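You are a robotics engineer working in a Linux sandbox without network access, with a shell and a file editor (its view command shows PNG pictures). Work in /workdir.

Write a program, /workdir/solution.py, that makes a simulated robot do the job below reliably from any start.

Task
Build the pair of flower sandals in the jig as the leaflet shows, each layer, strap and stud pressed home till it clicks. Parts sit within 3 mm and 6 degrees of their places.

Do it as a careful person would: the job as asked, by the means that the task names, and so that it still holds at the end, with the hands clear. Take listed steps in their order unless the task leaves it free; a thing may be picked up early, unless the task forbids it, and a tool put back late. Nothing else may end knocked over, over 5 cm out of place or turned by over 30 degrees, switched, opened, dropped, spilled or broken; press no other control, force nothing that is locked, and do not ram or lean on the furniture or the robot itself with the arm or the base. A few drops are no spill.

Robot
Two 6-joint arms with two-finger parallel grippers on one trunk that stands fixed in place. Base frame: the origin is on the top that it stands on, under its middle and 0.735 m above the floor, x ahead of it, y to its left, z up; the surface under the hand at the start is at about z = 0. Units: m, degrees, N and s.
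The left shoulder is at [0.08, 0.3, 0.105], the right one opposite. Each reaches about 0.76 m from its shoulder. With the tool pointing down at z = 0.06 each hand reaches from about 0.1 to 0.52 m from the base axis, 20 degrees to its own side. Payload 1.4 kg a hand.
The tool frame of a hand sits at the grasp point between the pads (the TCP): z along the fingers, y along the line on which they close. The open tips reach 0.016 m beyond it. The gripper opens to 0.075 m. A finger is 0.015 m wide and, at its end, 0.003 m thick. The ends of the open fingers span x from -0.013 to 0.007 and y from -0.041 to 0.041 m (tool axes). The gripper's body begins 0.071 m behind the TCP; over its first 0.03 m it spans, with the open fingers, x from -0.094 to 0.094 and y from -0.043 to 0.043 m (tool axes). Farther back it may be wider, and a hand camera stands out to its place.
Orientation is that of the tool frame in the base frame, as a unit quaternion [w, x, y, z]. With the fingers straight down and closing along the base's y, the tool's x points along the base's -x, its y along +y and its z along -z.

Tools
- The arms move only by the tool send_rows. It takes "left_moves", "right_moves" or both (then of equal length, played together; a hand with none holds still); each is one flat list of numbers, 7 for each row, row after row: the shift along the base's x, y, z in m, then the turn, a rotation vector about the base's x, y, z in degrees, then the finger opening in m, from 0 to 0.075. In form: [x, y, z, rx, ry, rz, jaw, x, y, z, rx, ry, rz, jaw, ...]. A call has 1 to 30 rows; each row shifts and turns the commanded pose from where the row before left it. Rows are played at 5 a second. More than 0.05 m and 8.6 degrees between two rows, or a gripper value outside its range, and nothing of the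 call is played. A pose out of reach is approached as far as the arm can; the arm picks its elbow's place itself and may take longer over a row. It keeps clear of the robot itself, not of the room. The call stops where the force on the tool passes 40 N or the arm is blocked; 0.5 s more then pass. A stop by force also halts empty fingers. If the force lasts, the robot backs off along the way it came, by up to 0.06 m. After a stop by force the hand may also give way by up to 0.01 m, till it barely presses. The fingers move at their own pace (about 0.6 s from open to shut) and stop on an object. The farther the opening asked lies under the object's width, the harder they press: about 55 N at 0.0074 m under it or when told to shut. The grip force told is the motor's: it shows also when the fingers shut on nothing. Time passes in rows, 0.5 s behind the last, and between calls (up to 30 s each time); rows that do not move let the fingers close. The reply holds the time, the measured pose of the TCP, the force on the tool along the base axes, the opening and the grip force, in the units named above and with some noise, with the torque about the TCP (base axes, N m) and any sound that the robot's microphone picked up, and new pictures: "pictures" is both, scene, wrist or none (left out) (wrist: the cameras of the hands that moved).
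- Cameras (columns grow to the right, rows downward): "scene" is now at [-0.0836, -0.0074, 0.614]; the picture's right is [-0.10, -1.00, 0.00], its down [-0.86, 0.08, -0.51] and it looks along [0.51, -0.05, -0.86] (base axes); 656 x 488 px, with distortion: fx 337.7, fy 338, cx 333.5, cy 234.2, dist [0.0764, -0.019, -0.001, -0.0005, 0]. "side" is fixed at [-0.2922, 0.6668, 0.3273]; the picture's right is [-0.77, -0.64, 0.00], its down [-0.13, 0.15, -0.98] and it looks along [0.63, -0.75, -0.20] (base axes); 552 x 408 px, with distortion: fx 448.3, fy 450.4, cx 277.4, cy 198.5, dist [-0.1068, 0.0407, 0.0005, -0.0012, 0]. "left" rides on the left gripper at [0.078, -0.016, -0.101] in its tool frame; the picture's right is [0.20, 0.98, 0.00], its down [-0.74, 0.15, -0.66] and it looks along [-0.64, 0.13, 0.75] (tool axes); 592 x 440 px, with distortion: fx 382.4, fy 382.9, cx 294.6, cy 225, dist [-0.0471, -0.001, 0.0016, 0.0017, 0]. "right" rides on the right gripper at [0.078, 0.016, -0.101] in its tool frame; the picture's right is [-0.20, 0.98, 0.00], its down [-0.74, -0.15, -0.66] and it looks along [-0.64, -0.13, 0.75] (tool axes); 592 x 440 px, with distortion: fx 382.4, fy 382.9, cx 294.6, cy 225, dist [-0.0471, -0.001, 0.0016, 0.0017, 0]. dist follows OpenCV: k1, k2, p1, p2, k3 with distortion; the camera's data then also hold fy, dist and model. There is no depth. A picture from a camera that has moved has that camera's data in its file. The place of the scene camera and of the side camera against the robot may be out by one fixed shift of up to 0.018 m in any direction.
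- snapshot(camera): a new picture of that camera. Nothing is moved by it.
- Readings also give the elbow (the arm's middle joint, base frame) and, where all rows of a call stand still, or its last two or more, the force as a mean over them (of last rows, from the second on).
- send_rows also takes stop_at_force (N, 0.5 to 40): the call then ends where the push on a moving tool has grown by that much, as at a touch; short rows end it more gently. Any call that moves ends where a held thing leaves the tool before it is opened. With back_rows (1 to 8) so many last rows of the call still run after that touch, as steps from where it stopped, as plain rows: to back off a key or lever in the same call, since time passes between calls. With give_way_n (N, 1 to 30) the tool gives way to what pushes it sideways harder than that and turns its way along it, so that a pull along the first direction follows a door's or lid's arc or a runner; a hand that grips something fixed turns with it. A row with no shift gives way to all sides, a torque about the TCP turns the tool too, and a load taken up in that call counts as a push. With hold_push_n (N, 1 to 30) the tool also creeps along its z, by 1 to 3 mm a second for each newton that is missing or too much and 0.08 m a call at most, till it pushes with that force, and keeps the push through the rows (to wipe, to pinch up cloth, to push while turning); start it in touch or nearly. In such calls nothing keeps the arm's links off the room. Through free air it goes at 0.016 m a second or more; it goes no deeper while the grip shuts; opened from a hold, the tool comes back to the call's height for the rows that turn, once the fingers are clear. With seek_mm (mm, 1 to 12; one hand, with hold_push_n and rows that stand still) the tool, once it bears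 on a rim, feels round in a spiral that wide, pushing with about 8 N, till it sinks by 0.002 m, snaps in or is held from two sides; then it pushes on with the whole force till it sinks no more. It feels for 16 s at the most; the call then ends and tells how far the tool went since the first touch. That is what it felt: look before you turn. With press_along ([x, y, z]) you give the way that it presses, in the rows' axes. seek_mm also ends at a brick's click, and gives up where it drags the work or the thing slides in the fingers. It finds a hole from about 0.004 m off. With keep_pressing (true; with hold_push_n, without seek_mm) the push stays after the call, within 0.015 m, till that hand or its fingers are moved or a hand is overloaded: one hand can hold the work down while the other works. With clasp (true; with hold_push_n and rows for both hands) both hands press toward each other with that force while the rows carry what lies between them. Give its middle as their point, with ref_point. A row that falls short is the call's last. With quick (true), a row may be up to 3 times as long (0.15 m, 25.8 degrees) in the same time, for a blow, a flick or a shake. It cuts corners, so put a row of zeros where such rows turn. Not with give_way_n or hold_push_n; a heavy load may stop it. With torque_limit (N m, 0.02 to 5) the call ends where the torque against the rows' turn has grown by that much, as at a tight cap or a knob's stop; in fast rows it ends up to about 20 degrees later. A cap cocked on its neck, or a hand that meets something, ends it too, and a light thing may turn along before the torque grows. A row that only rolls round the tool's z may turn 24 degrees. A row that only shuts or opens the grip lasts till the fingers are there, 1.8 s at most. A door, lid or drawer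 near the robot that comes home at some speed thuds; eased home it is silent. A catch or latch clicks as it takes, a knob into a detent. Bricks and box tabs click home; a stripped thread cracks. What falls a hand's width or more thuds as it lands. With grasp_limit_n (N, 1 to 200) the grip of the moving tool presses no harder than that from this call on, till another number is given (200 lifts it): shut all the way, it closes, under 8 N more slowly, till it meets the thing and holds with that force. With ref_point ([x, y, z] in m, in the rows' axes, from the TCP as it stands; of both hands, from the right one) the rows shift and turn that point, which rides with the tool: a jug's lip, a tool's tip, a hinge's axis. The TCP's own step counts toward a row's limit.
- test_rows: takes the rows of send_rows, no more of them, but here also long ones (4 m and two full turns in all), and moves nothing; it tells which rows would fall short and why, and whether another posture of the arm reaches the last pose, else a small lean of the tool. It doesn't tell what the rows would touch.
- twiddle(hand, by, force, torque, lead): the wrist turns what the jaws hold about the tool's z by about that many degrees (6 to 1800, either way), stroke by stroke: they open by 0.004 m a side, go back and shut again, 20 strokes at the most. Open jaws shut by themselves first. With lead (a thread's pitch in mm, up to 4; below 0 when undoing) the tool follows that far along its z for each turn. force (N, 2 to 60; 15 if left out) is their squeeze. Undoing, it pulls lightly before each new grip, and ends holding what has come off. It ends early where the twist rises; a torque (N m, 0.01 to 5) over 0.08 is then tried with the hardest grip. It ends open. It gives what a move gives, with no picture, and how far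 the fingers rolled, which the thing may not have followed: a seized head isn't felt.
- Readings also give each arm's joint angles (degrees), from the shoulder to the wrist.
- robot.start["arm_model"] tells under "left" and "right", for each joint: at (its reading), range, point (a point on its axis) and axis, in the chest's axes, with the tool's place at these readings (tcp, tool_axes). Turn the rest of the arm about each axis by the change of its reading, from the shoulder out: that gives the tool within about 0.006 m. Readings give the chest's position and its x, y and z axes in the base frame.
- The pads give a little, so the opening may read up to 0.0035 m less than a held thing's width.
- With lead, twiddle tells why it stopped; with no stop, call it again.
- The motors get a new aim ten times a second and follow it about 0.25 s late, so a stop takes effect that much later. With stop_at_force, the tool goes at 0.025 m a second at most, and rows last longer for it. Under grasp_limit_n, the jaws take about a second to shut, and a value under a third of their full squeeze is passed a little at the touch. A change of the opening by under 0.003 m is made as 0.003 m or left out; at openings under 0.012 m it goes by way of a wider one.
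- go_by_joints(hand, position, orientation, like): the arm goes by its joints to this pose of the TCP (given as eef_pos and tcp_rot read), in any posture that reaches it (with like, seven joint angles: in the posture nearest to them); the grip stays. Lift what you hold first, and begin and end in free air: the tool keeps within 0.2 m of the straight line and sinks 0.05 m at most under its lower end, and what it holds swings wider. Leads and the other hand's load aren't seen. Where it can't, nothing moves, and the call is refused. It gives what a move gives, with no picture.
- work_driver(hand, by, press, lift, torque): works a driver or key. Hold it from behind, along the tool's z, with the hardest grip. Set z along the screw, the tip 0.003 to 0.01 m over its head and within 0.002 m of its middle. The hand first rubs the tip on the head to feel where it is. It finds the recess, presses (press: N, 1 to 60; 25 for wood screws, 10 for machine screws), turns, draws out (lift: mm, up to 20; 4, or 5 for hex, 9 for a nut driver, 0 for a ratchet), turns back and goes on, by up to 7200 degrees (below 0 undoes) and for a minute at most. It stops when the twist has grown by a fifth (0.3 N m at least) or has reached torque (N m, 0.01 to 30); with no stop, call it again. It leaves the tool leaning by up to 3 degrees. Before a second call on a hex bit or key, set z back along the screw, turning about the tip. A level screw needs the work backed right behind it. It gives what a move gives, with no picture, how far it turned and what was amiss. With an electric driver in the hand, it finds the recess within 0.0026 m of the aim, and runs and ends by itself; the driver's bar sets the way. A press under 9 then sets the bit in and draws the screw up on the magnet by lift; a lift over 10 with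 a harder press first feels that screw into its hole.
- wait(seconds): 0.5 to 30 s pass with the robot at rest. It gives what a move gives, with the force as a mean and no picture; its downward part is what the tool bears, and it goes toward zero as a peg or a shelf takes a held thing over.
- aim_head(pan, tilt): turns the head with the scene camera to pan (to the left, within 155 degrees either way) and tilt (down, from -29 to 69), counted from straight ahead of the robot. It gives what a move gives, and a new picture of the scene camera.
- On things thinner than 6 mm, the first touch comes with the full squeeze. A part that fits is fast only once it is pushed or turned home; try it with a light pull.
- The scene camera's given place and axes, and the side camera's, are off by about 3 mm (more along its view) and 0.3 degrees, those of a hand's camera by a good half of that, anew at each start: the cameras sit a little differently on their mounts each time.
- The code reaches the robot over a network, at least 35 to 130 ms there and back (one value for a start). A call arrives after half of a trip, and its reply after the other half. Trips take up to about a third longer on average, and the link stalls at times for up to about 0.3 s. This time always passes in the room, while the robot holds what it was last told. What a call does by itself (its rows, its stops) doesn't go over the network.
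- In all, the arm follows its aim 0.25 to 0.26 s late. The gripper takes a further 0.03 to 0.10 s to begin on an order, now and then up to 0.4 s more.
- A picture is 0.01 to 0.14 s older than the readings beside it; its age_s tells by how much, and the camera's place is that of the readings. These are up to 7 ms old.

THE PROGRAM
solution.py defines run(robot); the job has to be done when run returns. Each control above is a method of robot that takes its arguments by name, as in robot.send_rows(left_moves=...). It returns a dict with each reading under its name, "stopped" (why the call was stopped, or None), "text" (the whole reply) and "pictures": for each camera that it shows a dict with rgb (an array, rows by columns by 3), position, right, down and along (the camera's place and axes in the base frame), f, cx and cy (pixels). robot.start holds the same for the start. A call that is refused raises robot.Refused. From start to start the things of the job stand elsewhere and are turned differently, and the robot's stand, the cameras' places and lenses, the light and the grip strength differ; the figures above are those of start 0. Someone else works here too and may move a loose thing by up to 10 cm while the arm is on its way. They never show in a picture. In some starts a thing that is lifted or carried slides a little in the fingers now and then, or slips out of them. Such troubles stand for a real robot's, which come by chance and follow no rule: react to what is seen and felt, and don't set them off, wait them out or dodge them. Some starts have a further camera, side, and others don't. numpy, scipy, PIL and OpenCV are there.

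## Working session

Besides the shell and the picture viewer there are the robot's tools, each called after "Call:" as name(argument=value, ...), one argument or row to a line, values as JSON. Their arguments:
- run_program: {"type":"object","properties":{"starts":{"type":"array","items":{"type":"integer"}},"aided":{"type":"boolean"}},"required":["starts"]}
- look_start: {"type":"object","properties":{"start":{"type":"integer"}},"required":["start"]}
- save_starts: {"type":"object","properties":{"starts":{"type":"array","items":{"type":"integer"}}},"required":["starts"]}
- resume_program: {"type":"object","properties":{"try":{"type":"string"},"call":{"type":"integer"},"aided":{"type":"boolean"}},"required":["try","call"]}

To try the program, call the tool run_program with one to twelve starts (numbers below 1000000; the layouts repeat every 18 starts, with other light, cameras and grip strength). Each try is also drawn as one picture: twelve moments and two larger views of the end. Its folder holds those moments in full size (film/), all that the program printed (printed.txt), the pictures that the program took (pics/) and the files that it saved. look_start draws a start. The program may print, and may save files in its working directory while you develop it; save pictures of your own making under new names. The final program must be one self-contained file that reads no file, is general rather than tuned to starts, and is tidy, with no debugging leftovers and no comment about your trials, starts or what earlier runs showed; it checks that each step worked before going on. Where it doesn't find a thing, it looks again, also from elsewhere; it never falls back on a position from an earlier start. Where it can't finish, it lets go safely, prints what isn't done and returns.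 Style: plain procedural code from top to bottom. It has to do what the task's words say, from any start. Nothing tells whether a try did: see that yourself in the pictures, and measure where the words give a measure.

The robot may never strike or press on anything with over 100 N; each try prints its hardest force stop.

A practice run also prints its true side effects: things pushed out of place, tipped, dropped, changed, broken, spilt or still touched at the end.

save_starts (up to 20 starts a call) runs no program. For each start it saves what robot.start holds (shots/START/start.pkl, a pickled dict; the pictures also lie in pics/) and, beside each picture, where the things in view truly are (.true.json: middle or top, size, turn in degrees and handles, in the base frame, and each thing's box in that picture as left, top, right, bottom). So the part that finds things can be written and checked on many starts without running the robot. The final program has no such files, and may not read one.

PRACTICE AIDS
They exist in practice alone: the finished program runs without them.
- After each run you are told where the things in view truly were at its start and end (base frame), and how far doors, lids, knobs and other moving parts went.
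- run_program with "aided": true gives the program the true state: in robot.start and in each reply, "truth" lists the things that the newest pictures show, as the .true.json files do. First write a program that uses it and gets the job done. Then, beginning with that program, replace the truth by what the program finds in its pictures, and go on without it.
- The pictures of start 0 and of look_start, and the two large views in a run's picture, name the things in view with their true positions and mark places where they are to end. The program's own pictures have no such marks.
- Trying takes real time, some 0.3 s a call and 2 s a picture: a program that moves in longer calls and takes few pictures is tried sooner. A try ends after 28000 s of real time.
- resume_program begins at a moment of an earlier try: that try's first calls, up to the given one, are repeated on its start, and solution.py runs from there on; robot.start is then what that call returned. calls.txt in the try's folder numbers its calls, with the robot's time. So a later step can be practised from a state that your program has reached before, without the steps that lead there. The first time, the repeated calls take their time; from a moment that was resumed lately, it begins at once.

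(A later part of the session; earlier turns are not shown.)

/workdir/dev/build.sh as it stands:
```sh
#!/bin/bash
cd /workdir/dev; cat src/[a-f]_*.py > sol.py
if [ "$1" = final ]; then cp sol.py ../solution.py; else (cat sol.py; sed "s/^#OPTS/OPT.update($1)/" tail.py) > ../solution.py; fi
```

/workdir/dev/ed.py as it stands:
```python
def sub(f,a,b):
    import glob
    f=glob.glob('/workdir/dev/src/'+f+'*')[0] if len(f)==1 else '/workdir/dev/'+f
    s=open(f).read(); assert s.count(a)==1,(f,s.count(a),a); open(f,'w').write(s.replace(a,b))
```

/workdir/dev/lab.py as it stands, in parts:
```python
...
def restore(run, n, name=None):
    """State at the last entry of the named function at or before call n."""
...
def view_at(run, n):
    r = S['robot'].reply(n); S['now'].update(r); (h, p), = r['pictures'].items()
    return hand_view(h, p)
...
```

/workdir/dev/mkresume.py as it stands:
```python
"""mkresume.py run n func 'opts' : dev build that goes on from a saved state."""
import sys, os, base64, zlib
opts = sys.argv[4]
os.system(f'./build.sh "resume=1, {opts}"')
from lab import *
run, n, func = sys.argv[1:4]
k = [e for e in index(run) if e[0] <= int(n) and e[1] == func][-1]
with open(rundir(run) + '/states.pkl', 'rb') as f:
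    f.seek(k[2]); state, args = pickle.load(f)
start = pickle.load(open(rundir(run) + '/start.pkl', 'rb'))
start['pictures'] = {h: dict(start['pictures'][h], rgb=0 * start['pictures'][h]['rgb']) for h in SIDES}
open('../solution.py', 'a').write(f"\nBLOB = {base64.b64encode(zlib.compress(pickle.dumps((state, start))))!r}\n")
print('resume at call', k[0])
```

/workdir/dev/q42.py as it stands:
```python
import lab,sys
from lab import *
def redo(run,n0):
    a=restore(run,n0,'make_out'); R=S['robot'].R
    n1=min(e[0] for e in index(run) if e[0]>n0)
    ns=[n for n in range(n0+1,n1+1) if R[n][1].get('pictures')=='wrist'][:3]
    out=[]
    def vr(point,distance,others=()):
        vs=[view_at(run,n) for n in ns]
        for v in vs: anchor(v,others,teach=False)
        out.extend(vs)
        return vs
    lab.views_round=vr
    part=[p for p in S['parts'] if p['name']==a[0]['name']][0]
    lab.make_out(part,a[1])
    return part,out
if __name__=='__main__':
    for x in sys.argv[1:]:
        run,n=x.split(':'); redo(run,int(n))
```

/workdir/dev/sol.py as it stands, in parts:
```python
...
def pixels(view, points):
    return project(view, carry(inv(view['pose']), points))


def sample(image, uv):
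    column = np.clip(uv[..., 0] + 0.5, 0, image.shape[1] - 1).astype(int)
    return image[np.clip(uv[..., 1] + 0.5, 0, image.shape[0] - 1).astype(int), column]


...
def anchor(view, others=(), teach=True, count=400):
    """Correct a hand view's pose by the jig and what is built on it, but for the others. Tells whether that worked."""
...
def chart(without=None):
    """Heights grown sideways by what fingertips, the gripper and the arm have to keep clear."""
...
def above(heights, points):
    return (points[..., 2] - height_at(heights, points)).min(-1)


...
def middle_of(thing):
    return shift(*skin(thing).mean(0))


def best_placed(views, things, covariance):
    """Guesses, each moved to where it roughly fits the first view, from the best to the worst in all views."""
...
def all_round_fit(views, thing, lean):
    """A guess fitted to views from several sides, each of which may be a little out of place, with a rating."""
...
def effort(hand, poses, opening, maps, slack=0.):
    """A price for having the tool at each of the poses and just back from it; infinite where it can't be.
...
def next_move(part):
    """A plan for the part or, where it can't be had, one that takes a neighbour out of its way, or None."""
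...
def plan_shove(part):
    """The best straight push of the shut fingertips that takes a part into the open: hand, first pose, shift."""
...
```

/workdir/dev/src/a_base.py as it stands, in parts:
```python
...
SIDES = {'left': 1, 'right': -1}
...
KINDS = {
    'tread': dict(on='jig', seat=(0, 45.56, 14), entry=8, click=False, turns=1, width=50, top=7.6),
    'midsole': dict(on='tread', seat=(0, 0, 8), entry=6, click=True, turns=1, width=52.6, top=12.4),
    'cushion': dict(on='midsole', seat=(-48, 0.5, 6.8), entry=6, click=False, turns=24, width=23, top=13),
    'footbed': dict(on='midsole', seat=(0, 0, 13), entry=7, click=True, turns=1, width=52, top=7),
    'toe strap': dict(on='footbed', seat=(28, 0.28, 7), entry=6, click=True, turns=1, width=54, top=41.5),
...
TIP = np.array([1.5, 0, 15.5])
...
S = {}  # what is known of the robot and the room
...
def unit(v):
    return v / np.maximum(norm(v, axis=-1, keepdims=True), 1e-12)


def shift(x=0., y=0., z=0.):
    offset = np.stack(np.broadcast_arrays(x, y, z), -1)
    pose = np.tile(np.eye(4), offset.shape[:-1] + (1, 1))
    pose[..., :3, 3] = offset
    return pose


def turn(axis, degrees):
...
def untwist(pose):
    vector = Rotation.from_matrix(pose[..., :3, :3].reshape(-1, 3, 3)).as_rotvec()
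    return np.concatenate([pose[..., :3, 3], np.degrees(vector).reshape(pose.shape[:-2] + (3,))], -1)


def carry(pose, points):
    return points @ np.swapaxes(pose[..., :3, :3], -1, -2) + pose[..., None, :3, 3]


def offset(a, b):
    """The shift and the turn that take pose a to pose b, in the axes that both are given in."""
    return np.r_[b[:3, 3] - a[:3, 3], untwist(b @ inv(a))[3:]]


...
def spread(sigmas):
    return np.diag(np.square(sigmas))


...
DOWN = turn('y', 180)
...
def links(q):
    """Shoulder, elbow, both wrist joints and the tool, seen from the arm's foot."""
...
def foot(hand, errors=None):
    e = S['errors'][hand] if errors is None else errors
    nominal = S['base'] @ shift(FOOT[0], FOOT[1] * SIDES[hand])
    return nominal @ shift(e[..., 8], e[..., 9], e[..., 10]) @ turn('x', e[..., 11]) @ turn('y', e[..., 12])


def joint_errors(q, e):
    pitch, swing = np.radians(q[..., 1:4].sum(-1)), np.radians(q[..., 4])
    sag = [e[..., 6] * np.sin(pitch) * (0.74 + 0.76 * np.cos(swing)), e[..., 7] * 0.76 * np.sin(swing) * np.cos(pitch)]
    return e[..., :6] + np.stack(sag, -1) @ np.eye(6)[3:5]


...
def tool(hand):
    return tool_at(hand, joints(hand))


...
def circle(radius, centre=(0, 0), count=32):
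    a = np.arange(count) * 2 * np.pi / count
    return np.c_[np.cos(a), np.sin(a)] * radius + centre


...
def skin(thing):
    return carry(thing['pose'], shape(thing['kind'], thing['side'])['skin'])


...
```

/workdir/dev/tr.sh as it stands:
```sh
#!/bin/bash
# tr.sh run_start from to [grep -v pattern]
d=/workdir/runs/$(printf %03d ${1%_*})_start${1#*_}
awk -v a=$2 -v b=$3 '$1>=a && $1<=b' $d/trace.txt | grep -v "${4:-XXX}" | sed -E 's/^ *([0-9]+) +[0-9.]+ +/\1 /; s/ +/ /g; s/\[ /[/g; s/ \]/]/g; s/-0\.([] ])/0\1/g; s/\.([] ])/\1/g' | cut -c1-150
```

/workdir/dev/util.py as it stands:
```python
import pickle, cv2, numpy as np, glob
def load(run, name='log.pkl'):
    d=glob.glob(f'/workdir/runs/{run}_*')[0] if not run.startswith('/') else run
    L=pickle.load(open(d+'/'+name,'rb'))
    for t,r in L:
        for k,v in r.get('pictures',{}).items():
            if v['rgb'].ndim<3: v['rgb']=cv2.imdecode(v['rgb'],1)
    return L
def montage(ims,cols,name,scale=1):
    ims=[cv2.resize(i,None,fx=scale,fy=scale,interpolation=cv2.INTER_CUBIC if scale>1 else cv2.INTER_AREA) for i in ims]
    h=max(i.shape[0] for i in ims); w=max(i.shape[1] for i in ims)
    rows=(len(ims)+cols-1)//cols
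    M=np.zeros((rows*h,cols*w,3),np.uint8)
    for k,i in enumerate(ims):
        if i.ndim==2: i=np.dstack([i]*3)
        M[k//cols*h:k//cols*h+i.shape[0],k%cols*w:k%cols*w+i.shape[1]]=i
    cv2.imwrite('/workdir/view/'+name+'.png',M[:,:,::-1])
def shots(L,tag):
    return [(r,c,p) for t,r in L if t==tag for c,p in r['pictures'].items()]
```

```bash
cd /workdir/dev && python - <<'E'
from ed import sub
sub('c',"""    shoulder, elbow, _, palm, _ = (foot(hand) @ link for link in links(q))""",
"""    shoulder, elbow, _, palm, _ = (foot(hand) @ link for link in links(q + joint_errors(q, S['errors'][hand])))""")
sub('d',"""def make_out(part, point):""",'''def hides_its_hole(view, stud):
    """Whether a view shows the dark hole in a stud's underside, though this guess has that turned away."""
    middle, red = middle_of(stud)[:3, 3], view['rgb'][..., 0]
    ray = view['pose'][:3, 3] - middle
    scale = view['f'] / norm(ray)
    spots = pixels(view, middle[None]) + scale * np.mgrid[-7:8, -7:8].reshape(2, -1).T
    dark = sample(red, spots) < 0.6 * sample(red, spots[:, None] + scale * circle(4)).min(1)
    return dark.any() and stud['pose'][:3, 2] @ unit(ray) > -0.3


def credible(views, things):
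    return [thing for thing in things if thing['kind'] != 'stud' or not any(hides_its_hole(view, thing) for view in views)]


def make_out(part, point):''')
sub('d',"""        things = best_placed(views, [dict(part, pose=pose) for pose in poses], spread((3, 3, 2, lean, lean, 7)))
        guesses += [all_round_fit(views, thing, lean) for thing in things[:5]]""",
"""        things = credible(views, [dict(part, pose=pose) for pose in poses])
        things = best_placed(views, things, spread((3, 3, 2, lean, lean, 7)))
        guesses += credible(views, [all_round_fit(views, thing, lean) for thing in things[:5]])""")
sub('d',"above(maps['tight'], skin(thing)) < 6","above(maps['tight'], skin(thing)) < 4.5")
E
./build.sh; python q42.py 30_49:794 30_49:826 | cut -c1-170; for r in 30_46 30_47 30_48 30_49 30_50 30_51; do grep "made out" ../runs/030_start${r#*_}/trace.txt | sed -E 's/ +/ /g' | cut -c1-170 | sed "s/^/$r/"; done
```

```text
 794 1458.7 make_out left stud [220.3  36.1   6.2]
 794 1479.7   guess 8 0.78 [219.3  31.   10.1 -77.1  75.9  58.6]
 794 1479.7   guess 8 0.77 [218.9  30.9  10.  -69.   83.9  64.6]
 794 1479.7   guess 8 0.76 [219.   30.9   9.8 -74.   77.5  59. ]
 794 1479.7   guess 8 0.78 [219.3  31.   10.1 -76.7  75.9  58.4]
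 794 1479.7   guess 8 0.75 [218.9  30.9   9.9 -72.4  79.2  59.6]
 794 1479.7 made out [219.3  31.    8.  -76.7  75.9  58.4] tilt 101 level True truth [525.  -2.   7.] yaw -18.0 tilt 103 z [-0.004, 0.018] | mine [519.3 -11.5   8. ] 4s
 826 1525.2 make_out left stud [ 143.6 -145.8    6.5]
 826 1545.8   guess 8 0.93 [ 143.2 -143.8   13.7   61.3  168.5   -1.5]
 826 1545.8   guess 8 0.94 [ 143.  -143.8   13.5  175.1   36.4    0.5]
 826 1545.8   guess 8 0.93 [ 143.1 -143.8   13.7  -32.   177.    -1.8]
 826 1545.8   guess 8 0.93 [ 143.1 -143.8   13.7  168.3  -61.3    1.1]
 826 1545.8   guess 8 0.94 [ 143.2 -143.8   13.7  137.7  114.2   -0.7]
 826 1545.8 made out [ 143.  -143.8   12.2  175.1   36.4    0.5] tilt 179 level True truth [ 447. -183.    6.] yaw 138.0 tilt 180 z [0.0, 0.013] | mine [ 443.  -186.3   1
30_46 89 242.1 made out [-134.3 99.2 0.1 -0. 0.2 -122.1] tilt 0 level True truth [171. 108. 7.] yaw -122.0 tilt 0 z [0.0, 0.014] | mine [173.2 119.2 0.1] 12s
30_46 139 333.5 made out [ -64.2 -144.8 0.3 -0.2 -0.2 -0.9] tilt 0 level True truth [ 241. -135. 7.] yaw -1.0 tilt 0 z [0.0, 0.014] | mine [ 243.3 -124.8 0.3] 13s
30_46 198 456.6 made out [-152.2 112.7 0.3 -0.1 -0.3 34.7] tilt 0 level True truth [154. 123. 9.] yaw 35.0 tilt 0 z [0.0, 0.017] | mine [155.3 132.7 0.3] 16s
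30_46 327 667.9 made out [-12.4 -46. 34.7 0. 0.1 0.4] tilt 0 level True truth [293. -36. 42.] yaw -83.0 tilt 0 z [0.035, 0.048] | mine [295.1 -26. 34.7] 4s
30_46 415 803.1 made out [ 24.5 -151.7 0.1 -0.2 0. 3.9] tilt 0 level True truth [ 330. -141. 4.] yaw 4.0 tilt 0 z [0.0, 0.007] | mine [ 332. -131.7 0.1] 11s
30_46 472 919.0 made out [ -31.3 -153.9 11.9 40.4 -83.2 28.9] tilt 91 level True truth [ 261. -155. 11.] yaw -55.0 tilt 91 z [-0.007, 0.03] | mine [ 276.2 -133.9 11.9] 20s
30_46 500 1002.9 made out [-144.2 -101.8 6.2 -0.5 -0.2 -72.1] tilt 0 level True truth [161. -91. 24.] yaw -72.0 tilt 0 z [0.0, 0.048] | mine [163.3 -81.8 6.2] 23s
30_46 619 1214.2 made out [206.1 315.1 22.4 76.1 -91.1 -66.6] tilt 108 level False truth [495. 327. 17.] yaw 79.0 tilt 107 z [-0.009, 0.042] | mine [513.6 335.1 22.4] 19s
30_46 658 1305.9 made out [ 145.8 -166.7 10.8 -11.5 -91.1 -28. ] tilt 91 level True truth [ 435. -149. 11.] yaw 60.0 tilt 91 z [-0.007, 0.028] | mine [ 453.3 -146.7 10.8] 20s
30_46 692 1396.6 made out [ 76.5 181.7 6.1 0.2 -0.3 82.3] tilt 0 level True truth [380. 191. 23.] yaw -98.0 tilt 0 z [0.0, 0.046] | mine [384. 201.7 6.1] 20s
30_46 787 1567.8 made out [ 38.9 173.8 6.1 0.5 0.1 -100.8] tilt 0 level True truth [343. 182. 23.] yaw -101.0 tilt 0 z [0.0, 0.046] | mine [346.4 193.8 6.1] 20s
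30_47 103 251.7 made out [-12.6 110.2 11. -16.4 -2.5 -17.4] tilt 17 level False truth [ 293. -228. 18.] yaw -17.0 tilt 17 z [-0.005, 0.04] | mine [ 297.4 -229.8 11. ] 13s
30_47 562 885.3 made out [ 43.4 -258. 11.8 95.7 -54.7 100.5] tilt 91 level True truth [ 359. -610. 11.] yaw -133.0 tilt 91 z [-0.007, 0.03] | mine [ 353.4 -598. 11.8] 22s
30_47 593 965.4 made out [ 84.3 -194.1 11.7 11.4 -90.8 22.4] tilt 91 level True truth [ 372. -540. 11.] yaw 121.0 tilt 91 z [-0.007, 0.03] | mine [ 394.3 -534.1 11.7] 21s
30_47 625 1043.2 made out [-155.6 -231.6 6.2 0.2 0.4 -172.7] tilt 0 level True truth [ 151. -569. 24.] yaw -173.0 tilt 0 z [0.0, 0.048] | mine [ 154.4 -571.6 6.2] 19s
30_47 679 1147.1 made out [ 2.2 329.7 10.8 -9.5 -91.3 -25.9] tilt 91 level True truth [292. -6. 11.] yaw -117.0 tilt 91 z [-0.007, 0.028] | mine [312.2 -10.3 10.8] 17s
30_47 711 1222.6 made out [-50.8 156.8 6.1 -0.1 -0.2 140. ] tilt 0 level True truth [ 255. -184. 23.] yaw 140.0 tilt 0 z [0.0, 0.046] | mine [ 259.2 -183.2 6.1] 18s
30_48 98 270.9 made out [ -9.5 148.6 0.3 -0.1 -0.2 -0.8] tilt 0 level True truth [296. 9. 7.] yaw -1.0 tilt 0 z [0.0, 0.014] | mine [298. 18.6 0.3] 17s
30_48 144 364.1 made out [ -17.2 -165.3 0.3 -0.4 0.1 1.2] tilt 0 level True truth [ 288. -305. 7.] yaw 1.0 tilt 0 z [0.0, 0.014] | mine [ 290.3 -295.3 0.3] 16s
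30_48 191 453.8 made out [ 34.8 67.8 24.5 -13.1 3.2 0.2] tilt 13 level False truth [341. -70. 32.] yaw 0.0 tilt 14 z [0.012, 0.053] | mine [342.3 -62.2 24.5] 14s
30_48 320 680.5 made out [-26.7 -38.8 35.2 0.2 -0.1 3.3] tilt 0 level True truth [ 279. -179. 42.] yaw 133.0 tilt 0 z [0.035, 0.048] | mine [ 280.8 -168.8 35.2] 5s
30_48 405 812.5 made out [ -8.9 -147.2 0.2 0.3 -0. -2.2] tilt 0 level True truth [ 297. -287. 4.] yaw -2.0 tilt 0 z [0.0, 0.007] | mine [ 298.6 -277.2 0.2] 19s
30_48 463 937.0 made out [154.3 254. 11.8 83.5 -56. 74.6] tilt 91 level True truth [463. 96. 11.] yaw 6.0 tilt 91 z [-0.007, 0.03] | mine [461.8 124. 11.8] 24s
30_48 488 1014.1 made out [ 19.9 246.6 11.8 70.3 -67. 60.4] tilt 91 level True truth [324. 88. 11.] yaw -13.0 tilt 91 z [-0.007, 0.03] | mine [327.4 116.6 11.8] 19s
30_48 517 1086.5 made out [-31. 238.9 11.9 49.8 -79. 38.6] tilt 91 level True truth [265. 83. 11.] yaw -42.0 tilt 91 z [-0.007, 0.03] | mine [276.5 108.9 11.9] 22s
30_48 548 1179.9 made out [ 15.5 -219.9 6.2 0.1 -0.6 -108.6] tilt 1 level True truth [ 321. -358. 24.] yaw -108.0 tilt 0 z [0.0, 0.048] | mine [ 323. -349.9 6.2] 22s
30_48 711 1480.7 made out [ 150.5 312.7 22.3 64.6 -103.8 -75.6] tilt 108 level False truth [441. 179. 17.] yaw 64.0 tilt 107 z [-0.009, 0.042] | mine [458. 182.7 22.3] 19s
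30_48 740 1557.1 made out [-81.6 221. 10.8 4. -90.9 -12.1] tilt 91 level True truth [208. 82. 11.] yaw 80.0 tilt 91 z [-0.007, 0.028] | mine [225.9 91. 10.8] 20s
30_48 776 1654.9 made out [ -67.2 196.8 6.1 -0.2 -0.4 -148.5] tilt 0 level True truth [239. 56. 23.] yaw 31.0 tilt 0 z [0.0, 0.046] | mine [240.3 66.8 6.1] 19s
30_48 857 1804.2 made out LOST truth [362. 54. 23.] yaw -135.0 tilt 0 z [0.0, 0.046] | mine [363.5 65.4 6. ] 14s
30_48 864 1834.2 made out [ 56.1 195.3 6. -0.2 -0.1 -135.5] tilt 0 level True truth [362. 54. 23.] yaw -135.0 tilt 0 z [0.0, 0.046] | mine [363.6 65.3 6. ] 20s
30_49 96 262.9 made out [-17.6 154.5 0.3 -0.2 -0.2 -3.5] tilt 0 level True truth [288. 114. 7.] yaw -3.0 tilt 0 z [0.0, 0.014] | mine [282.4 112. 0.3] 17s
30_49 209 445.0 made out [ 145.3 -145.6 0.3 -0.4 -0.2 -1.3] tilt 0 level True truth [ 451. -185. 9.] yaw -1.0 tilt 0 z [0.0, 0.017] | mine [ 445.3 -188.1 0.3] 12s
30_49 332 649.4 made out [ 16.8 138. 0.2 0.2 -0.2 -3. ] tilt 0 level True truth [322. 98. 4.] yaw -3.0 tilt 0 z [0.0, 0.007] | mine [316.8 95.5 0.2] 13s
30_49 391 769.1 made out [ 27.2 -115. 9.8 16.6 0.2 0.1] tilt 17 level False truth [ 333. -156. 13.] yaw 0.0 tilt 16 z [0.0, 0.026] | mine [ 327.2 -157.5 9.8] 12s
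30_49 595 1121.2 made out [-53. 208. 10.8 14.1 -89.6 -2.3] tilt 91 level True truth [236. 166. 11.] yaw -88.0 tilt 91 z [-0.007, 0.028] | mine [247. 165.5 10.8] 19s
30_49 802 1479.7 made out [219.8 39.5 6.1 50.9 45.1 -76.7] tilt 62 level True truth [525. -2. 7.] yaw -18.0 tilt 103 z [-0.004, 0.018] | mine [519.8 -3. 6.1] 5s
30_49 833 1545.8 made out [ 143. -143.7 5.8 0.2 -0.1 -1.1] tilt 0 level True truth [ 447. -183. 6.] yaw 138.0 tilt 180 z [0.0, 0.013] | mine [ 443. -186.2 5.8] 5s
30_49 944 1755.6 made out [ 36.1 -1.5 18.2 68.7 16.7 -120.7] tilt 57 level True truth [337. -45. 21.] yaw 152.0 tilt 103 z [0.01, 0.032] | mine [336.1 -44. 18.2] 5s
30_49 952 1794.2 made out [ 33.1 -7.9 18.2 -35.7 50.9 89.5] tilt 55 level True truth [337. -45. 21.] yaw 152.0 tilt 103 z [0.01, 0.032] | mine [333.1 -50.4 18.2] 3s
30_49 967 1838.8 made out [ 34.7 -6.2 17.3 -25.4 22.7 80.3] tilt 31 level True truth [337. -45. 21.] yaw 152.0 tilt 103 z [0.01, 0.032] | mine [334.7 -48.7 17.3] 3s
30_491021 1949.5 made out [ 35.9 -2.1 16.5 53.7 24. -152. ] tilt 42 level True truth [337. -45. 21.] yaw 152.0 tilt 103 z [0.01, 0.032] | mine [335.9 -44.6 16.5] 3s
30_491075 2065.0 made out [ 34.1 -5.3 17.7 -23.7 7.1 122.2] tilt 20 level True truth [337. -45. 21.] yaw 152.0 tilt 103 z [0.01, 0.032] | mine [334.1 -47.8 17.7] 3s
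30_491139 2197.7 made out [ 35.3 -1.9 16.7 42.6 8.8 -114.4] tilt 36 level True truth [337. -45. 21.] yaw 152.0 tilt 103 z [0.01, 0.032] | mine [335.3 -44.4 16.7] 4s
30_50 99 259.5 made out [-67.6 92.1 16.6 -14.8 -6.6 -46.1] tilt 16 level False truth [239. 53. 23.] yaw -45.0 tilt 16 z [-0.004, 0.051] | mine [249.9 49.6 16.6] 14s
30_50 229 457.0 made out [ 52.2 -124.4 10.8 14.7 4.2 -2.9] tilt 15 level False truth [ 359. -167. 19.] yaw -2.0 tilt 15 z [-0.004, 0.042] | mine [ 369.7 -166.9 10.8] 14s
30_50 345 671.2 made out [ 50.9 -133.5 0.1 -0.3 -0.5 -3.3] tilt 1 level True truth [ 356. -173. 7.] yaw 6.0 tilt 0 z [0.0, 0.013] | mine [ 368.4 -176. 0.1] 4s
30_50 432 806.6 made out [ -19.1 -172.7 0.1 0. -0.1 14. ] tilt 0 level True truth [ 287. -212. 4.] yaw 14.0 tilt 0 z [0.0, 0.007] | mine [ 298.4 -215.2 0.1] 17s
30_50 637 1146.9 made out [ 78.6 178.5 10.8 -44.3 80.4 28.8] tilt 91 level True truth [396. 150. 11.] yaw -47.0 tilt 91 z [-0.007, 0.028] | mine [396.1 136. 10.8] 19s
30_50 668 1227.4 made out [ 73.7 202.6 6.1 0.3 0.3 -73.9] tilt 0 level True truth [379. 162. 23.] yaw -74.0 tilt 0 z [0.0, 0.046] | mine [391.2 160.1 6.1] 15s
30_51 157 356.2 made out [ 42.6 101.8 13.2 -24.9 -1.5 -6.9] tilt 25 level False truth [348. -34. 21.] yaw -6.0 tilt 25 z [-0.005, 0.047] | mine [357.6 -40.7 13.2] 15s
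30_51 184 423.1 made out [ -2.3 190.6 0.5 -0. -0.4 36.1] tilt 0 level True truth [304. 51. 9.] yaw 36.0 tilt 0 z [0.0, 0.017] | mine [312.7 48.1 0.5] 17s
30_51 790 1428.4 made out [158.6 238.5 0. 0. -0.2 -1.9] tilt 0 level True truth [463. 97. 6.] yaw -16.0 tilt 0 z [0.0, 0.013] | mine [473.6 96. 0. ] 4s
```

```bash
cd /workdir/dev && cat > q43.py <<'E'
import lab
from lab import *
from q42 import redo
for run,n in (('30_51',789),('30_49',943),('30_49',951),('30_49',966),('30_49',1138)):
    part,vs=redo(run,n)
    if run=='30_49':
        w=lab.next_move(part)
        if not w:
            try: lab.plan_shove(part)
            except Trouble: pass
maps=chart(part); cr=dict(maps,tight=maps['tips'])
print([ (p['name'],untwist(p['pose']).round(1).tolist()) for p in S['parts'] if p['kind']=='footbed'])
for x in (-60,-20,15,30,50,80):
  for y in (-2,0,2):
    T=shift(x,y,16)@turn('z',np.array([0,180]))@DOWN@shift(*-TIP)
    print(x,y,[effort(h,T,0,m).round(1).tolist() for h in SIDES for m in (maps,cr)])
E
python q43.py | grep -v "guess" | cut -c1-170
```

```text
 781 1403.8 make_out left stud [157.2 234.9   6.6]
 781 1428.4 made out LOST truth [463.  97.   6.] yaw -16.0 tilt 0 z [0.0, 0.013] | mine [417.8  28.   91.5] 0s
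 938 1739.4 make_out left stud [34.   0.3 20.4]
 938 1755.6 made out LOST truth [337. -45.  21.] yaw 152.0 tilt 103 z [0.01, 0.032] | mine [328.9  -0.1  73.5] 0s
 938 1755.6 plan left stud right grip [ -4.6   4.6  20.9 -11.8 -28.4 -43.9] seating False 1.9s
 946 1780.2 make_out left stud [ 20.5 -11.9  48.2]
 946 1794.2 made out LOST truth [337. -45.  21.] yaw 152.0 tilt 103 z [0.01, 0.032] | mine [336.1 -44.   18.2] 0s
 946 1794.2 plan None 5.1s
 946 1794.2 plan None 5.3s
 946 1794.2 plan None 5.1s
 946 1794.2 plan None 5.3s
 946 1794.2 TROUBLE plan_shove the left stud can be neither grasped nor pushed clear
 960 1821.3 make_out left stud [ 20.3 -11.9  48.2]
 960 1838.8 made out LOST truth [337. -45.  21.] yaw 152.0 tilt 103 z [0.01, 0.032] | mine [333.1 -50.4  18.2] 0s
 960 1838.8 plan None 5.2s
 960 1838.8 plan None 5.4s
 960 1838.8 plan None 5.3s
 960 1838.8 plan None 5.4s
 960 1838.8 TROUBLE plan_shove the left stud can be neither grasped nor pushed clear
1132 2180.1 make_out left stud [22.2 11.1 48.5]
1132 2197.7 made out LOST truth [337. -45.  21.] yaw 152.0 tilt 103 z [0.01, 0.032] | mine [334.1 -47.8  17.7] 0s
1132 2197.7 plan None 1.8s
1132 2197.7 plan None 1.7s
1132 2197.7 plan None 1.8s
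1132 2197.7 plan None 1.8s
1132 2197.7 shove plan left [ 55.   -2.7  18.3  -1.1 -16.3  -7.6] [-55.   0.   0.] 0.6s
[('left footbed', [0.7, 43.9, 35.0, 0.0, 0.0, 0.9]), ('right footbed', [0.1, -46.0, 35.0, 0.0, 0.0, -0.3])]
-60 -2 [[1.9, 1.7], [1.9, 1.7], [1.4, inf], [1.4, inf]]
-60 0 [[1.9, 1.7], [1.9, 1.7], [1.4, inf], [1.4, inf]]
-60 2 [[1.9, 1.8], [1.9, 1.8], [1.4, inf], [1.4, inf]]
-20 -2 [[3.0, inf], [3.0, inf], [2.2, inf], [2.2, inf]]
-20 0 [[3.0, inf], [3.0, inf], [2.2, inf], [2.2, inf]]
-20 2 [[3.0, inf], [3.0, inf], [2.2, inf], [2.2, inf]]
15 -2 [[3.8, inf], [3.8, inf], [2.6, inf], [2.6, inf]]
15 0 [[3.7, inf], [3.7, inf], [2.6, inf], [2.6, inf]]
15 2 [[inf, inf], [3.7, inf], [inf, inf], [2.6, inf]]
30 -2 [[inf, inf], [inf, inf], [inf, inf], [2.7, inf]]
30 0 [[inf, inf], [inf, inf], [2.7, inf], [2.7, inf]]
30 2 [[inf, inf], [inf, inf], [2.7, inf], [2.7, inf]]
50 -2 [[inf, inf], [inf, inf], [2.6, inf], [2.6, inf]]
50 0 [[inf, inf], [inf, inf], [2.6, inf], [2.6, inf]]
50 2 [[inf, inf], [inf, inf], [2.6, inf], [2.6, inf]]
80 -2 [[inf, inf], [inf, inf], [2.4, inf], [2.4, inf]]
80 0 [[inf, inf], [inf, inf], [2.4, inf], [2.4, inf]]
80 2 [[inf, inf], [inf, inf], [2.4, inf], [2.4, inf]]
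```

```bash
cd /workdir/dev && sed -i "s/    n1=min(e\[0\]/    n0=REC['n']; n1=min(e[0]/" q42.py && python - <<'E'
from ed import sub
sub('e',"""        sides, tilts = rng.uniform(0.8 * aside.min(), 0.8 * aside.max(), 60), rng.uniform(-40, 25, 60)
        rear = np.where(np.abs(aside - sides[:, None]) < 6, ahead, 0).min(1)
        starts = (frame @ shift(rear - rng.uniform(8, 18, 60), sides, lowest + 1.5 + np.abs(tilts) / 11)
                  @ turn('z', rng.uniform(0, 360, 60)) @ turn('y', tilts) @ DOWN @ shift(*-TIP))""",
"""        sides, tilts, gaps = rng.uniform((0.8 * aside.min(), -40, 8), (0.8 * aside.max(), 25, 18), (160, 3)).T
        yaws = np.r_[rng.uniform(0, 360, 80), 180 * rng.integers(2, size=80)]
        rear = np.where(np.abs(aside - sides[:, None]) < 6, ahead, 0).min(1)
        starts = (frame @ shift(rear - gaps, sides, lowest + 1.5 + np.abs(tilts) / 11)
                  @ turn('z', yaws) @ turn('y', tilts) @ DOWN @ shift(*-TIP))""")
sub('e',"""effort(hand, shift(*steps.T) @ starts[i], 0, maps).max()""","""effort(hand, shift(*steps.T) @ starts[i], 0, dict(maps, tight=maps['tips'])).max()""")
E
./build.sh; sed -i '/^maps=chart/,$d' q43.py; python q43.py | grep -v "guess\|plan None" | cut -c1-170; bash tr.sh 30_49 923 938 "guess\|travel\|fit jig\|fit tread"
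```

```text
 781 1403.8 make_out left stud [157.2 234.9   6.6]
 781 1428.4 made out [158.3 238.6   0.    0.   -0.2  -0.8] tilt 0 level True truth [463.  97.   6.] yaw -16.0 tilt 0 z [0.0, 0.013] | mine [473.3  96.1   0. ] 5s
 938 1739.4 make_out left stud [34.   0.3 20.4]
 938 1755.6 made out [  36.1   -1.5   18.2   69.1   17.3 -121.1] tilt 57 level True truth [337. -45.  21.] yaw 152.0 tilt 103 z [0.01, 0.032] | mine [336.1 -44.   18.2] 6
 938 1755.6 TROUBLE plan_shove the left stud can be neither grasped nor pushed clear
 946 1780.2 make_out left stud [ 20.5 -11.9  48.2]
 946 1794.2 made out [ 33.8  -7.2  20.1 -56.3  49.6  77.3] tilt 68 level True truth [337. -45.  21.] yaw 152.0 tilt 103 z [0.01, 0.032] | mine [333.8 -49.7  20.1] 3s
 946 1794.2 shove plan left [  9.5   0.4  17.8   0.  -28.1   0. ] [90.  0.  0.] 0.4s
 960 1821.3 make_out left stud [ 20.3 -11.9  48.2]
 960 1838.8 made out [ 36.3  -5.5  17.7 -51.    8.9 135.1] tilt 40 level True truth [337. -45.  21.] yaw 152.0 tilt 103 z [0.01, 0.032] | mine [336.3 -48.   17.7] 5s
 960 1838.8 shove plan right [ 59.6   0.7  18.   -0.  -35.8  -0. ] [-130.    0.    0.] 0.8s
1132 2180.1 make_out left stud [22.2 11.1 48.5]
1132 2197.7 made out LOST truth [337. -45.  21.] yaw 152.0 tilt 103 z [0.01, 0.032] | mine [334.1 -47.8  17.7] 5s
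1132 2197.7 shove plan right [51.7 -3.5 17.4  0.   5.8 -0. ] [-130.    0.    0.] 0.9s
923 push 27 [27.2 40.2 93.9] F [-4 -2.8 26.2] w 12.0
924 fit stud 1 q=0.73 n=15 [0.2 -0.1 0 0 0 0]
924 fit stud 1 q=0.73 n=15 [0.2 -0.1 0 0 0 0]
924 aim [0.2 4.7 1.8 2.6 1.3 0.5] slip [0 -0.3 0 0 0 0]
925 fingers 28 -> 27.6 0.0
927 go [0.1 -2.4 1.3 -0.2 -0.3 -0.4] z 129.4 F [1 1.5 1.1]
928 fit stud 1 q=0.57 n=44 [-1.9 4.6 2.1 -0.5 -0.2 -0.4]
928 misfit 1 inf
936 fit stud 1 q=0.32 n=111 [-0.3 -2 -4.7 0.2 0 0]
936 misfit 4 inf
936 inspect False clicked False truth [337 -45 21] yaw 152.0 tilt 103 z [0.01, 0.032] | mine [328.9 -0.1 73.5]
936 TROUBLE seat the left stud does not sit right
936 back_off
936 fit_part left stud
936 search left stud
936 survey array(31, 3)
938 make_out left stud [34 0.3 20.4]
```

```bash
cd /workdir/dev && python - <<'E'
from ed import sub
sub('f',"""    held = S['held']
    return S['clicked'] or tool(held['hand'])[2, 3] - goal[2, 3] < 0.45 * KINDS[held['part']['kind']]['entry']""",
"""    x, y, z = offset(goal, tool(S['held']['hand']))[:3]
    return S['clicked'] or (z < 0.45 * KINDS[S['held']['part']['kind']]['entry'] and np.hypot(x, y) < 4)""")
E
python mkresume.py 30_49 823 fit_part ""
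```

```text
resume at call 790
```

Call:
resume_program(
  try="030_start49",
  call=823,
  aided=true,
)

```text
start 49: the program ran to its end; ended at 1940 s after 213 calls; force stops 0; side effects: none; picture: runs/031_start49/film.png
truly, at the start (base frame, m): left tread sole middle [0.282, 0.122, 0.007], turned -4.0 degrees; heel cushion middle [0.489, 0.026, 0.007], turned -62.0 degrees; strap flower middle [0.454, -0.079, 0.003], turned 101.0 degrees; right tread sole middle [0.281, -0.209, 0.007], turned 2.0 degrees; heel cushion middle [0.171, 0.03, 0.007], turned -117.0 degrees; strap flower middle [0.466, -0.42, 0.003], turned 72.0 degrees; left midsole middle [0.465, 0.13, 0.009], turned 0.0 degrees; left footbed middle [0.28, 0.261, 0.016], turned -4.0 degrees; left toe strap middle [0.572, 0.245, 0.011], turned 25.0 degrees; left instep strap middle [0.475, 0.205, 0.011], turned -45.0 degrees; flower stud middle [0.492, 0.066, 0.006], turned -105.0 degrees; right midsole middle [0.461, -0.207, 0.009], turned -3.0 degrees; right footbed middle [0.313, -0.337, 0.016], turned -28.0 degrees; right toe strap middle [0.556, -0.322, 0.011], turned -122.0 degrees; right instep strap middle [0.447, -0.29, 0.011], turned -98.0 degrees; flower stud middle [0.498, -0.373, 0.006], turned -52.0 degrees
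truly, at the end (base frame, m): left tread sole middle [0.306, 0.005, 0.021], turned 0.0 degrees; heel cushion middle [0.258, -0.087, 0.036], turned -126.0 degrees; strap flower middle [0.333, -0.087, 0.075], turned -72.0 degrees; right tread sole middle [0.305, -0.087, 0.021], turned -1.0 degrees; heel cushion middle [0.258, 0.005, 0.036], turned -114.0 degrees; strap flower middle [0.334, 0.004, 0.075], turned -143.0 degrees; left midsole middle [0.306, 0.005, 0.031], turned 0.0 degrees; left footbed middle [0.306, 0.005, 0.039], turned 0.0 degrees; left toe strap middle [0.333, 0.005, 0.06], turned 0.0 degrees; left instep strap middle [0.29, 0.007, 0.059], turned 0.0 degrees; flower stud middle [0.333, 0.005, 0.084], turned 80.0 degrees; right midsole middle [0.305, -0.087, 0.031], turned 0.0 degrees; right footbed middle [0.305, -0.087, 0.039], turned 0.0 degrees; right toe strap middle [0.333, -0.087, 0.06], turned 0.0 degrees; right instep strap middle [0.29, -0.089, 0.059], turned -1.0 degrees; flower stud middle [0.333, -0.087, 0.084], turned 40.0 degrees
```

```bash
cd /workdir/dev && python mkresume.py 30_49 936 fit_part ""
```

```text
resume at call 936
```

Call:
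resume_program(
  try="030_start49",
  call=936,
  aided=true,
)

```text
start 49: the program ran to its end; ended at 3691 s after 839 calls; force stops 0; side effects: none; picture: runs/032_start49/film.png
truly, at the start (base frame, m): left tread sole middle [0.282, 0.122, 0.007], turned -4.0 degrees; heel cushion middle [0.489, 0.026, 0.007], turned -62.0 degrees; strap flower middle [0.454, -0.079, 0.003], turned 101.0 degrees; right tread sole middle [0.281, -0.209, 0.007], turned 2.0 degrees; heel cushion middle [0.171, 0.03, 0.007], turned -117.0 degrees; strap flower middle [0.466, -0.42, 0.003], turned 72.0 degrees; left midsole middle [0.465, 0.13, 0.009], turned 0.0 degrees; left footbed middle [0.28, 0.261, 0.016], turned -4.0 degrees; left toe strap middle [0.572, 0.245, 0.011], turned 25.0 degrees; left instep strap middle [0.475, 0.205, 0.011], turned -45.0 degrees; flower stud middle [0.492, 0.066, 0.006], turned -105.0 degrees; right midsole middle [0.461, -0.207, 0.009], turned -3.0 degrees; right footbed middle [0.313, -0.337, 0.016], turned -28.0 degrees; right toe strap middle [0.556, -0.322, 0.011], turned -122.0 degrees; right instep strap middle [0.447, -0.29, 0.011], turned -98.0 degrees; flower stud middle [0.498, -0.373, 0.006], turned -52.0 degrees
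truly, at the end (base frame, m): left tread sole middle [0.306, 0.007, 0.021], turned -1.0 degrees; heel cushion middle [0.257, -0.088, 0.036], turned -126.0 degrees; strap flower middle [0.333, -0.088, 0.075], turned -72.0 degrees; right tread sole middle [0.305, -0.087, 0.021], turned -1.0 degrees; heel cushion middle [0.259, 0.008, 0.036], turned -115.0 degrees; strap flower middle [0.334, 0.007, 0.075], turned -140.0 degrees; left midsole middle [0.306, 0.007, 0.031], turned -1.0 degrees; left footbed middle [0.306, 0.007, 0.039], turned -1.0 degrees; left toe strap middle [0.334, 0.006, 0.06], turned -1.0 degrees; left instep strap middle [0.291, 0.01, 0.059], turned -1.0 degrees; flower stud middle [0.311, -0.052, 0.021], turned -98.0 degrees; right midsole middle [0.305, -0.087, 0.031], turned 0.0 degrees; right footbed middle [0.305, -0.087, 0.039], turned 0.0 degrees; right toe strap middle [0.332, -0.087, 0.06], turned -1.0 degrees; right instep strap middle [0.289, -0.09, 0.059], turned -1.0 degrees; flower stud middle [0.498, -0.373, 0.006], turned -52.0 degrees
the left stud can be neither grasped nor pushed clear
the left stud is not where it was
the left stud can be neither grasped nor pushed clear
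the left stud can be neither grasped nor pushed clear
the left stud is nowhere to be seen
the left stud is not where it was
the left stud can be neither grasped nor pushed clear
the left stud is nowhere to be seen
Traceback (most recent call last):
  File "solution.py", line 2216, in run
    resume(Spy(robot))
    ~~~~~~^^^^^^^^^^^^
  File "solution.py", line 2233, in resume
    if not part['home']: persist(fit_part, part)
                         ~~~~~~~^^^^^^^^^^^^^^^^
  File "solution.py", line 1885, in persist
    raise Trouble('giving up')
<run_path>.Trouble: giving up
```

```bash
cd /workdir/dev; bash tr.sh 32_49 0 900 "guess\|travel\|fit \|plan None" | head -80
```

```text
0 fit_part left stud
0 search left stud
0 survey array(31, 3)
2 make_out left stud [35.2 1.2 20.3]
8 made out [36.2 -1.7 18.4 70.1 22.5 -127.9] tilt 57 level True truth [337 -45 21] yaw 152.0 tilt 103 z [0.01, 0.032] | mine [336.2 -44.2 18.4] 3s
8 shove left stud
8 shove plan left [11.5 -2.6 16.9 -0.1 -29.9 -0.3] [25 0 0] 0.3s
9 fingers 0 -> 0.0 0.1
12 go [0.2 1.4 -0.1 0.1 -0.3 -0.1] z 64.9 F [-0.4 2.3 0]
13 located [34.1 -1.9 18.5 69.1 23.7 -126] truth [337 -45 21] yaw 152.0 tilt 103 z [0.01, 0.032] | mine [334.1 -44.4 18.4]
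14 go [1 0 -0.5 -0.2 0.4 0.1] z 38.9 F [-0.5 0.2 1]
17 go [0.5 -0.6 -0.1 -0.2 0 0.3] z 31.1 F [-2 3.3 4.7]
20 go [-0.8 -1 -0.3 -0.3 0.6 -0.6] z 65.2 F [0.8 -0.1 -1.3]
20 search left stud
20 survey array(32, 3)
23 make_out left stud [37.2 -3.1 20.1]
29 made out [37.6 -8.3 17 -26.1 46.4 72.4] tilt 49 level True truth [343 -47 21] yaw 163.0 tilt 98 z [0.011, 0.03] | mine [337.6 -50.8 17] 3s
29 shove left stud
29 TROUBLE plan_shove the left stud can be neither grasped nor pushed clear
29 back_off
29 fit_part left stud
29 search left stud
29 survey array(32, 3)
31 survey array(186, 3)
43 make_out left stud [26.6 -9.4 48.1]
50 made out [36.7 -10 19.3 -36.5 67.3 64.9] tilt 72 level True truth [343 -47 21] yaw 163.0 tilt 98 z [0.011, 0.03] | mine [336.7 -52.5 19.3] 3s
50 shove left stud
50 shove plan left [16.1 -2.8 17.3 -2.3 -33.3 -7.8] [25 0 0] 0.2s
51 fingers 0 -> 0.0 0.1
54 go [0.7 0.6 0.4 -0.2 0.1 0] z 64.6 F [0.2 0.5 0.3]
55 TROUBLE locate the left stud is not where it was
55 back_off
56 fingers 14 -> 14.0 0.0
57 go [-1 0.7 0.2 0.3 0 0.2] z 87.3 F [0.4 -1.3 0.7]
57 fit_part left stud
57 search left stud
57 survey array(187, 3)
71 make_out left stud [48.4 -11.9 48.3]
78 made out [41.1 -9.7 19.9 -74.7 35.5 89.8] tilt 73 level True truth [343 -47 21] yaw 163.0 tilt 98 z [0.011, 0.03] | mine [341.1 -52.2 19.9] 3s
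78 shove left stud
78 shove plan right [58.6 -2.6 15.4 0 5.8 0] [-130 0 0] 0.4s
79 fingers 0 -> 0.0 0.1
81 go [-0.1 -0.1 -0.2 0.1 0.1 -0.1] z 65.6 F [-1.6 -0.2 0.1]
82 located [40.5 -10.7 19.9 -77.8 31.8 95] truth [343 -47 21] yaw 163.0 tilt 98 z [0.011, 0.03] | mine [340.5 -53.2 19.9]
83 go [0.5 -0.3 -0.6 0 0.1 0.4] z 38.7 F [-0.5 0.5 0.4]
84 go [0.2 -0.2 0.4 0 0 0] z 30.7 F [0.3 -0.1 2.1]
85 !! stopped in row 11 (right hand): the force on the tool changed by as much as was asked; the commanded pose now lies on the row's line, as far alo
86 go [1 0.1 1.7 0.2 -0.5 0.2] z 64.8 F [0.8 0.7 -0.2]
86 search left stud
86 survey array(190, 3)
95 make_out left stud [17.3 -14.1 48.3]
101 made out [37.7 -4.1 17.7 64.2 25.9 -159.6] tilt 47 level True truth [339 -47 21] yaw -167.0 tilt 98 z [0.011, 0.03] | mine [337.7 -46.6 17.7] 3s
101 shove left stud
101 shove plan left [11.7 -1.4 17.3 0 -34.1 0] [25 0 0] 0.3s
102 fingers 0 -> 0.0 0.0
105 go [0.1 0.6 0.1 0 0 -0.1] z 64.5 F [-0.4 1.8 -0.8]
106 located [36.7 -4.3 17.7 -67.3 -20.9 162.8] truth [339 -47 21] yaw -167.0 tilt 98 z [0.011, 0.03] | mine [336.7 -46.8 17.7]
108 go [-0.4 0.8 -0.3 0.4 0 -0.1] z 38.6 F [-0.3 0.9 -0.7]
111 go [0.9 -0.5 -0.6 -0.3 -0.3 0.4] z 31.0 F [-2.6 -1.4 7.7]
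114 go [-0.6 0.2 -0.2 0 0.6 -0.2] z 64.0 F [1.2 -1.4 0.1]
114 search left stud
114 survey array(189, 3)
123 make_out left stud [36.5 -2.8 10.5]
129 made out [37 -5.7 5.9 -41.7 52.6 92.3] tilt 59 level True truth [339 -47 21] yaw -167.0 tilt 98 z [0.011, 0.03] | mine [337 -48.2 5.9] 3s
129 shove left stud
129 TROUBLE plan_shove the left stud can be neither grasped nor pushed clear
129 back_off
129 fit_part left stud
129 search left stud
129 survey array(1007, 3)
180 make_out left stud [46.6 -14.9 48]
188 made out LOST truth [339 -47 21] yaw -167.0 tilt 98 z [0.011, 0.03] | mine [337 -48.2 5.9] 2s
188 make_out left stud [33.3 -2.8 20.5]
194 made out LOST truth [339 -47 21] yaw -167.0 tilt 98 z [0.011, 0.03] | mine [337 -48.2 5.9] 3s
194 make_out left stud [-23.4 29.5 69.3]
202 made out LOST truth [339 -47 21] yaw -167.0 tilt 98 z [0.011, 0.03] | mine [337 -48.2 5.9] 3s
202 survey array(1007, 3)
246 make_out left stud [41.4 23.8 71.5]
252 made out LOST truth [339 -47 21] yaw -167.0 tilt 98 z [0.011, 0.03] | mine [337 -48.2 5.9] 3s
252 make_out left stud [20.4 18.9 67]
```

```bash
cd /workdir/dev && python - <<'E'
import lab
from lab import *
a=restore('32_49',78,'shove'); R=S['robot'].R; ims=[]
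for n in [n for n in range(23,30) if R[n][1].get('pictures')=='wrist']+[55,82,106]:
    v=view_at('32_49',n); anchor(v,[],False); u=pixels(v,np.array([[38,-7,21.]]))[0].astype(int)
    ims.append(cv2.resize(v['rgb'].clip(0,255).astype(np.uint8)[u[1]-60:u[1]+60,u[0]-70:u[0]+70],None,fx=3,fy=3,interpolation=cv2.INTER_CUBIC))
montage(ims,3,'a',1)
for n in (17,18,84,85,111,112):
    S['now'].update(R[n][2]); h='left' if 'left_moves' in R[n][1] else 'right'; print(n,carry(tool(h),TIP[None]),S['now'][h+'_ft_force'])
E
```

```text
  78 1799.2 fit jig 15 q=0.11 n=1405 [-0.7 -2.4  2.7 -0.1 -0.4 -0.1]
  78 1805.2 fit jig 15 q=0.10 n=1096 [ 1.6  3.  -1.   0.3  0.1 -0.2]
  78 1811.7 fit jig 15 q=0.10 n=1110 [-4.2 -0.9 -1.6 -0.2 -0.5 -0.1]
  78 1813.5 fit jig 15 q=0.33 n=1078 [3.2 1.8 2.5 0.3 0.  0. ]
  78 1909.6 fit jig 15 q=0.45 n=1143 [-0.2 -0.3 -0.5 -0.1  0.2  0.2]
  78 1991.2 fit jig 15 q=0.12 n=706 [-1.  -4.1  0.4 -0.1  0.4 -0.1]
  78 2053.8 fit jig 15 q=0.45 n=1107 [-0.1  0.1  0.7 -0.1  0.   0.6]
17 [[ 9.  -3.  17.1]] [-2.0, 3.3, 4.7]
18 [[11.7 -2.6 16.3]] [-8.7, -2.4, 14.0]
84 [[57.  -1.6 15. ]] [0.3, -0.1, 2.1]
85 [[41.7  4.3 14.3]] [-2.5, -1.6, 0.5]
111 [[10.6  3.1 17.8]] [-2.6, -1.4, 7.7]
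112 [[13.2  3.5 15.8]] [-15.6, 4.2, 21.9]
```

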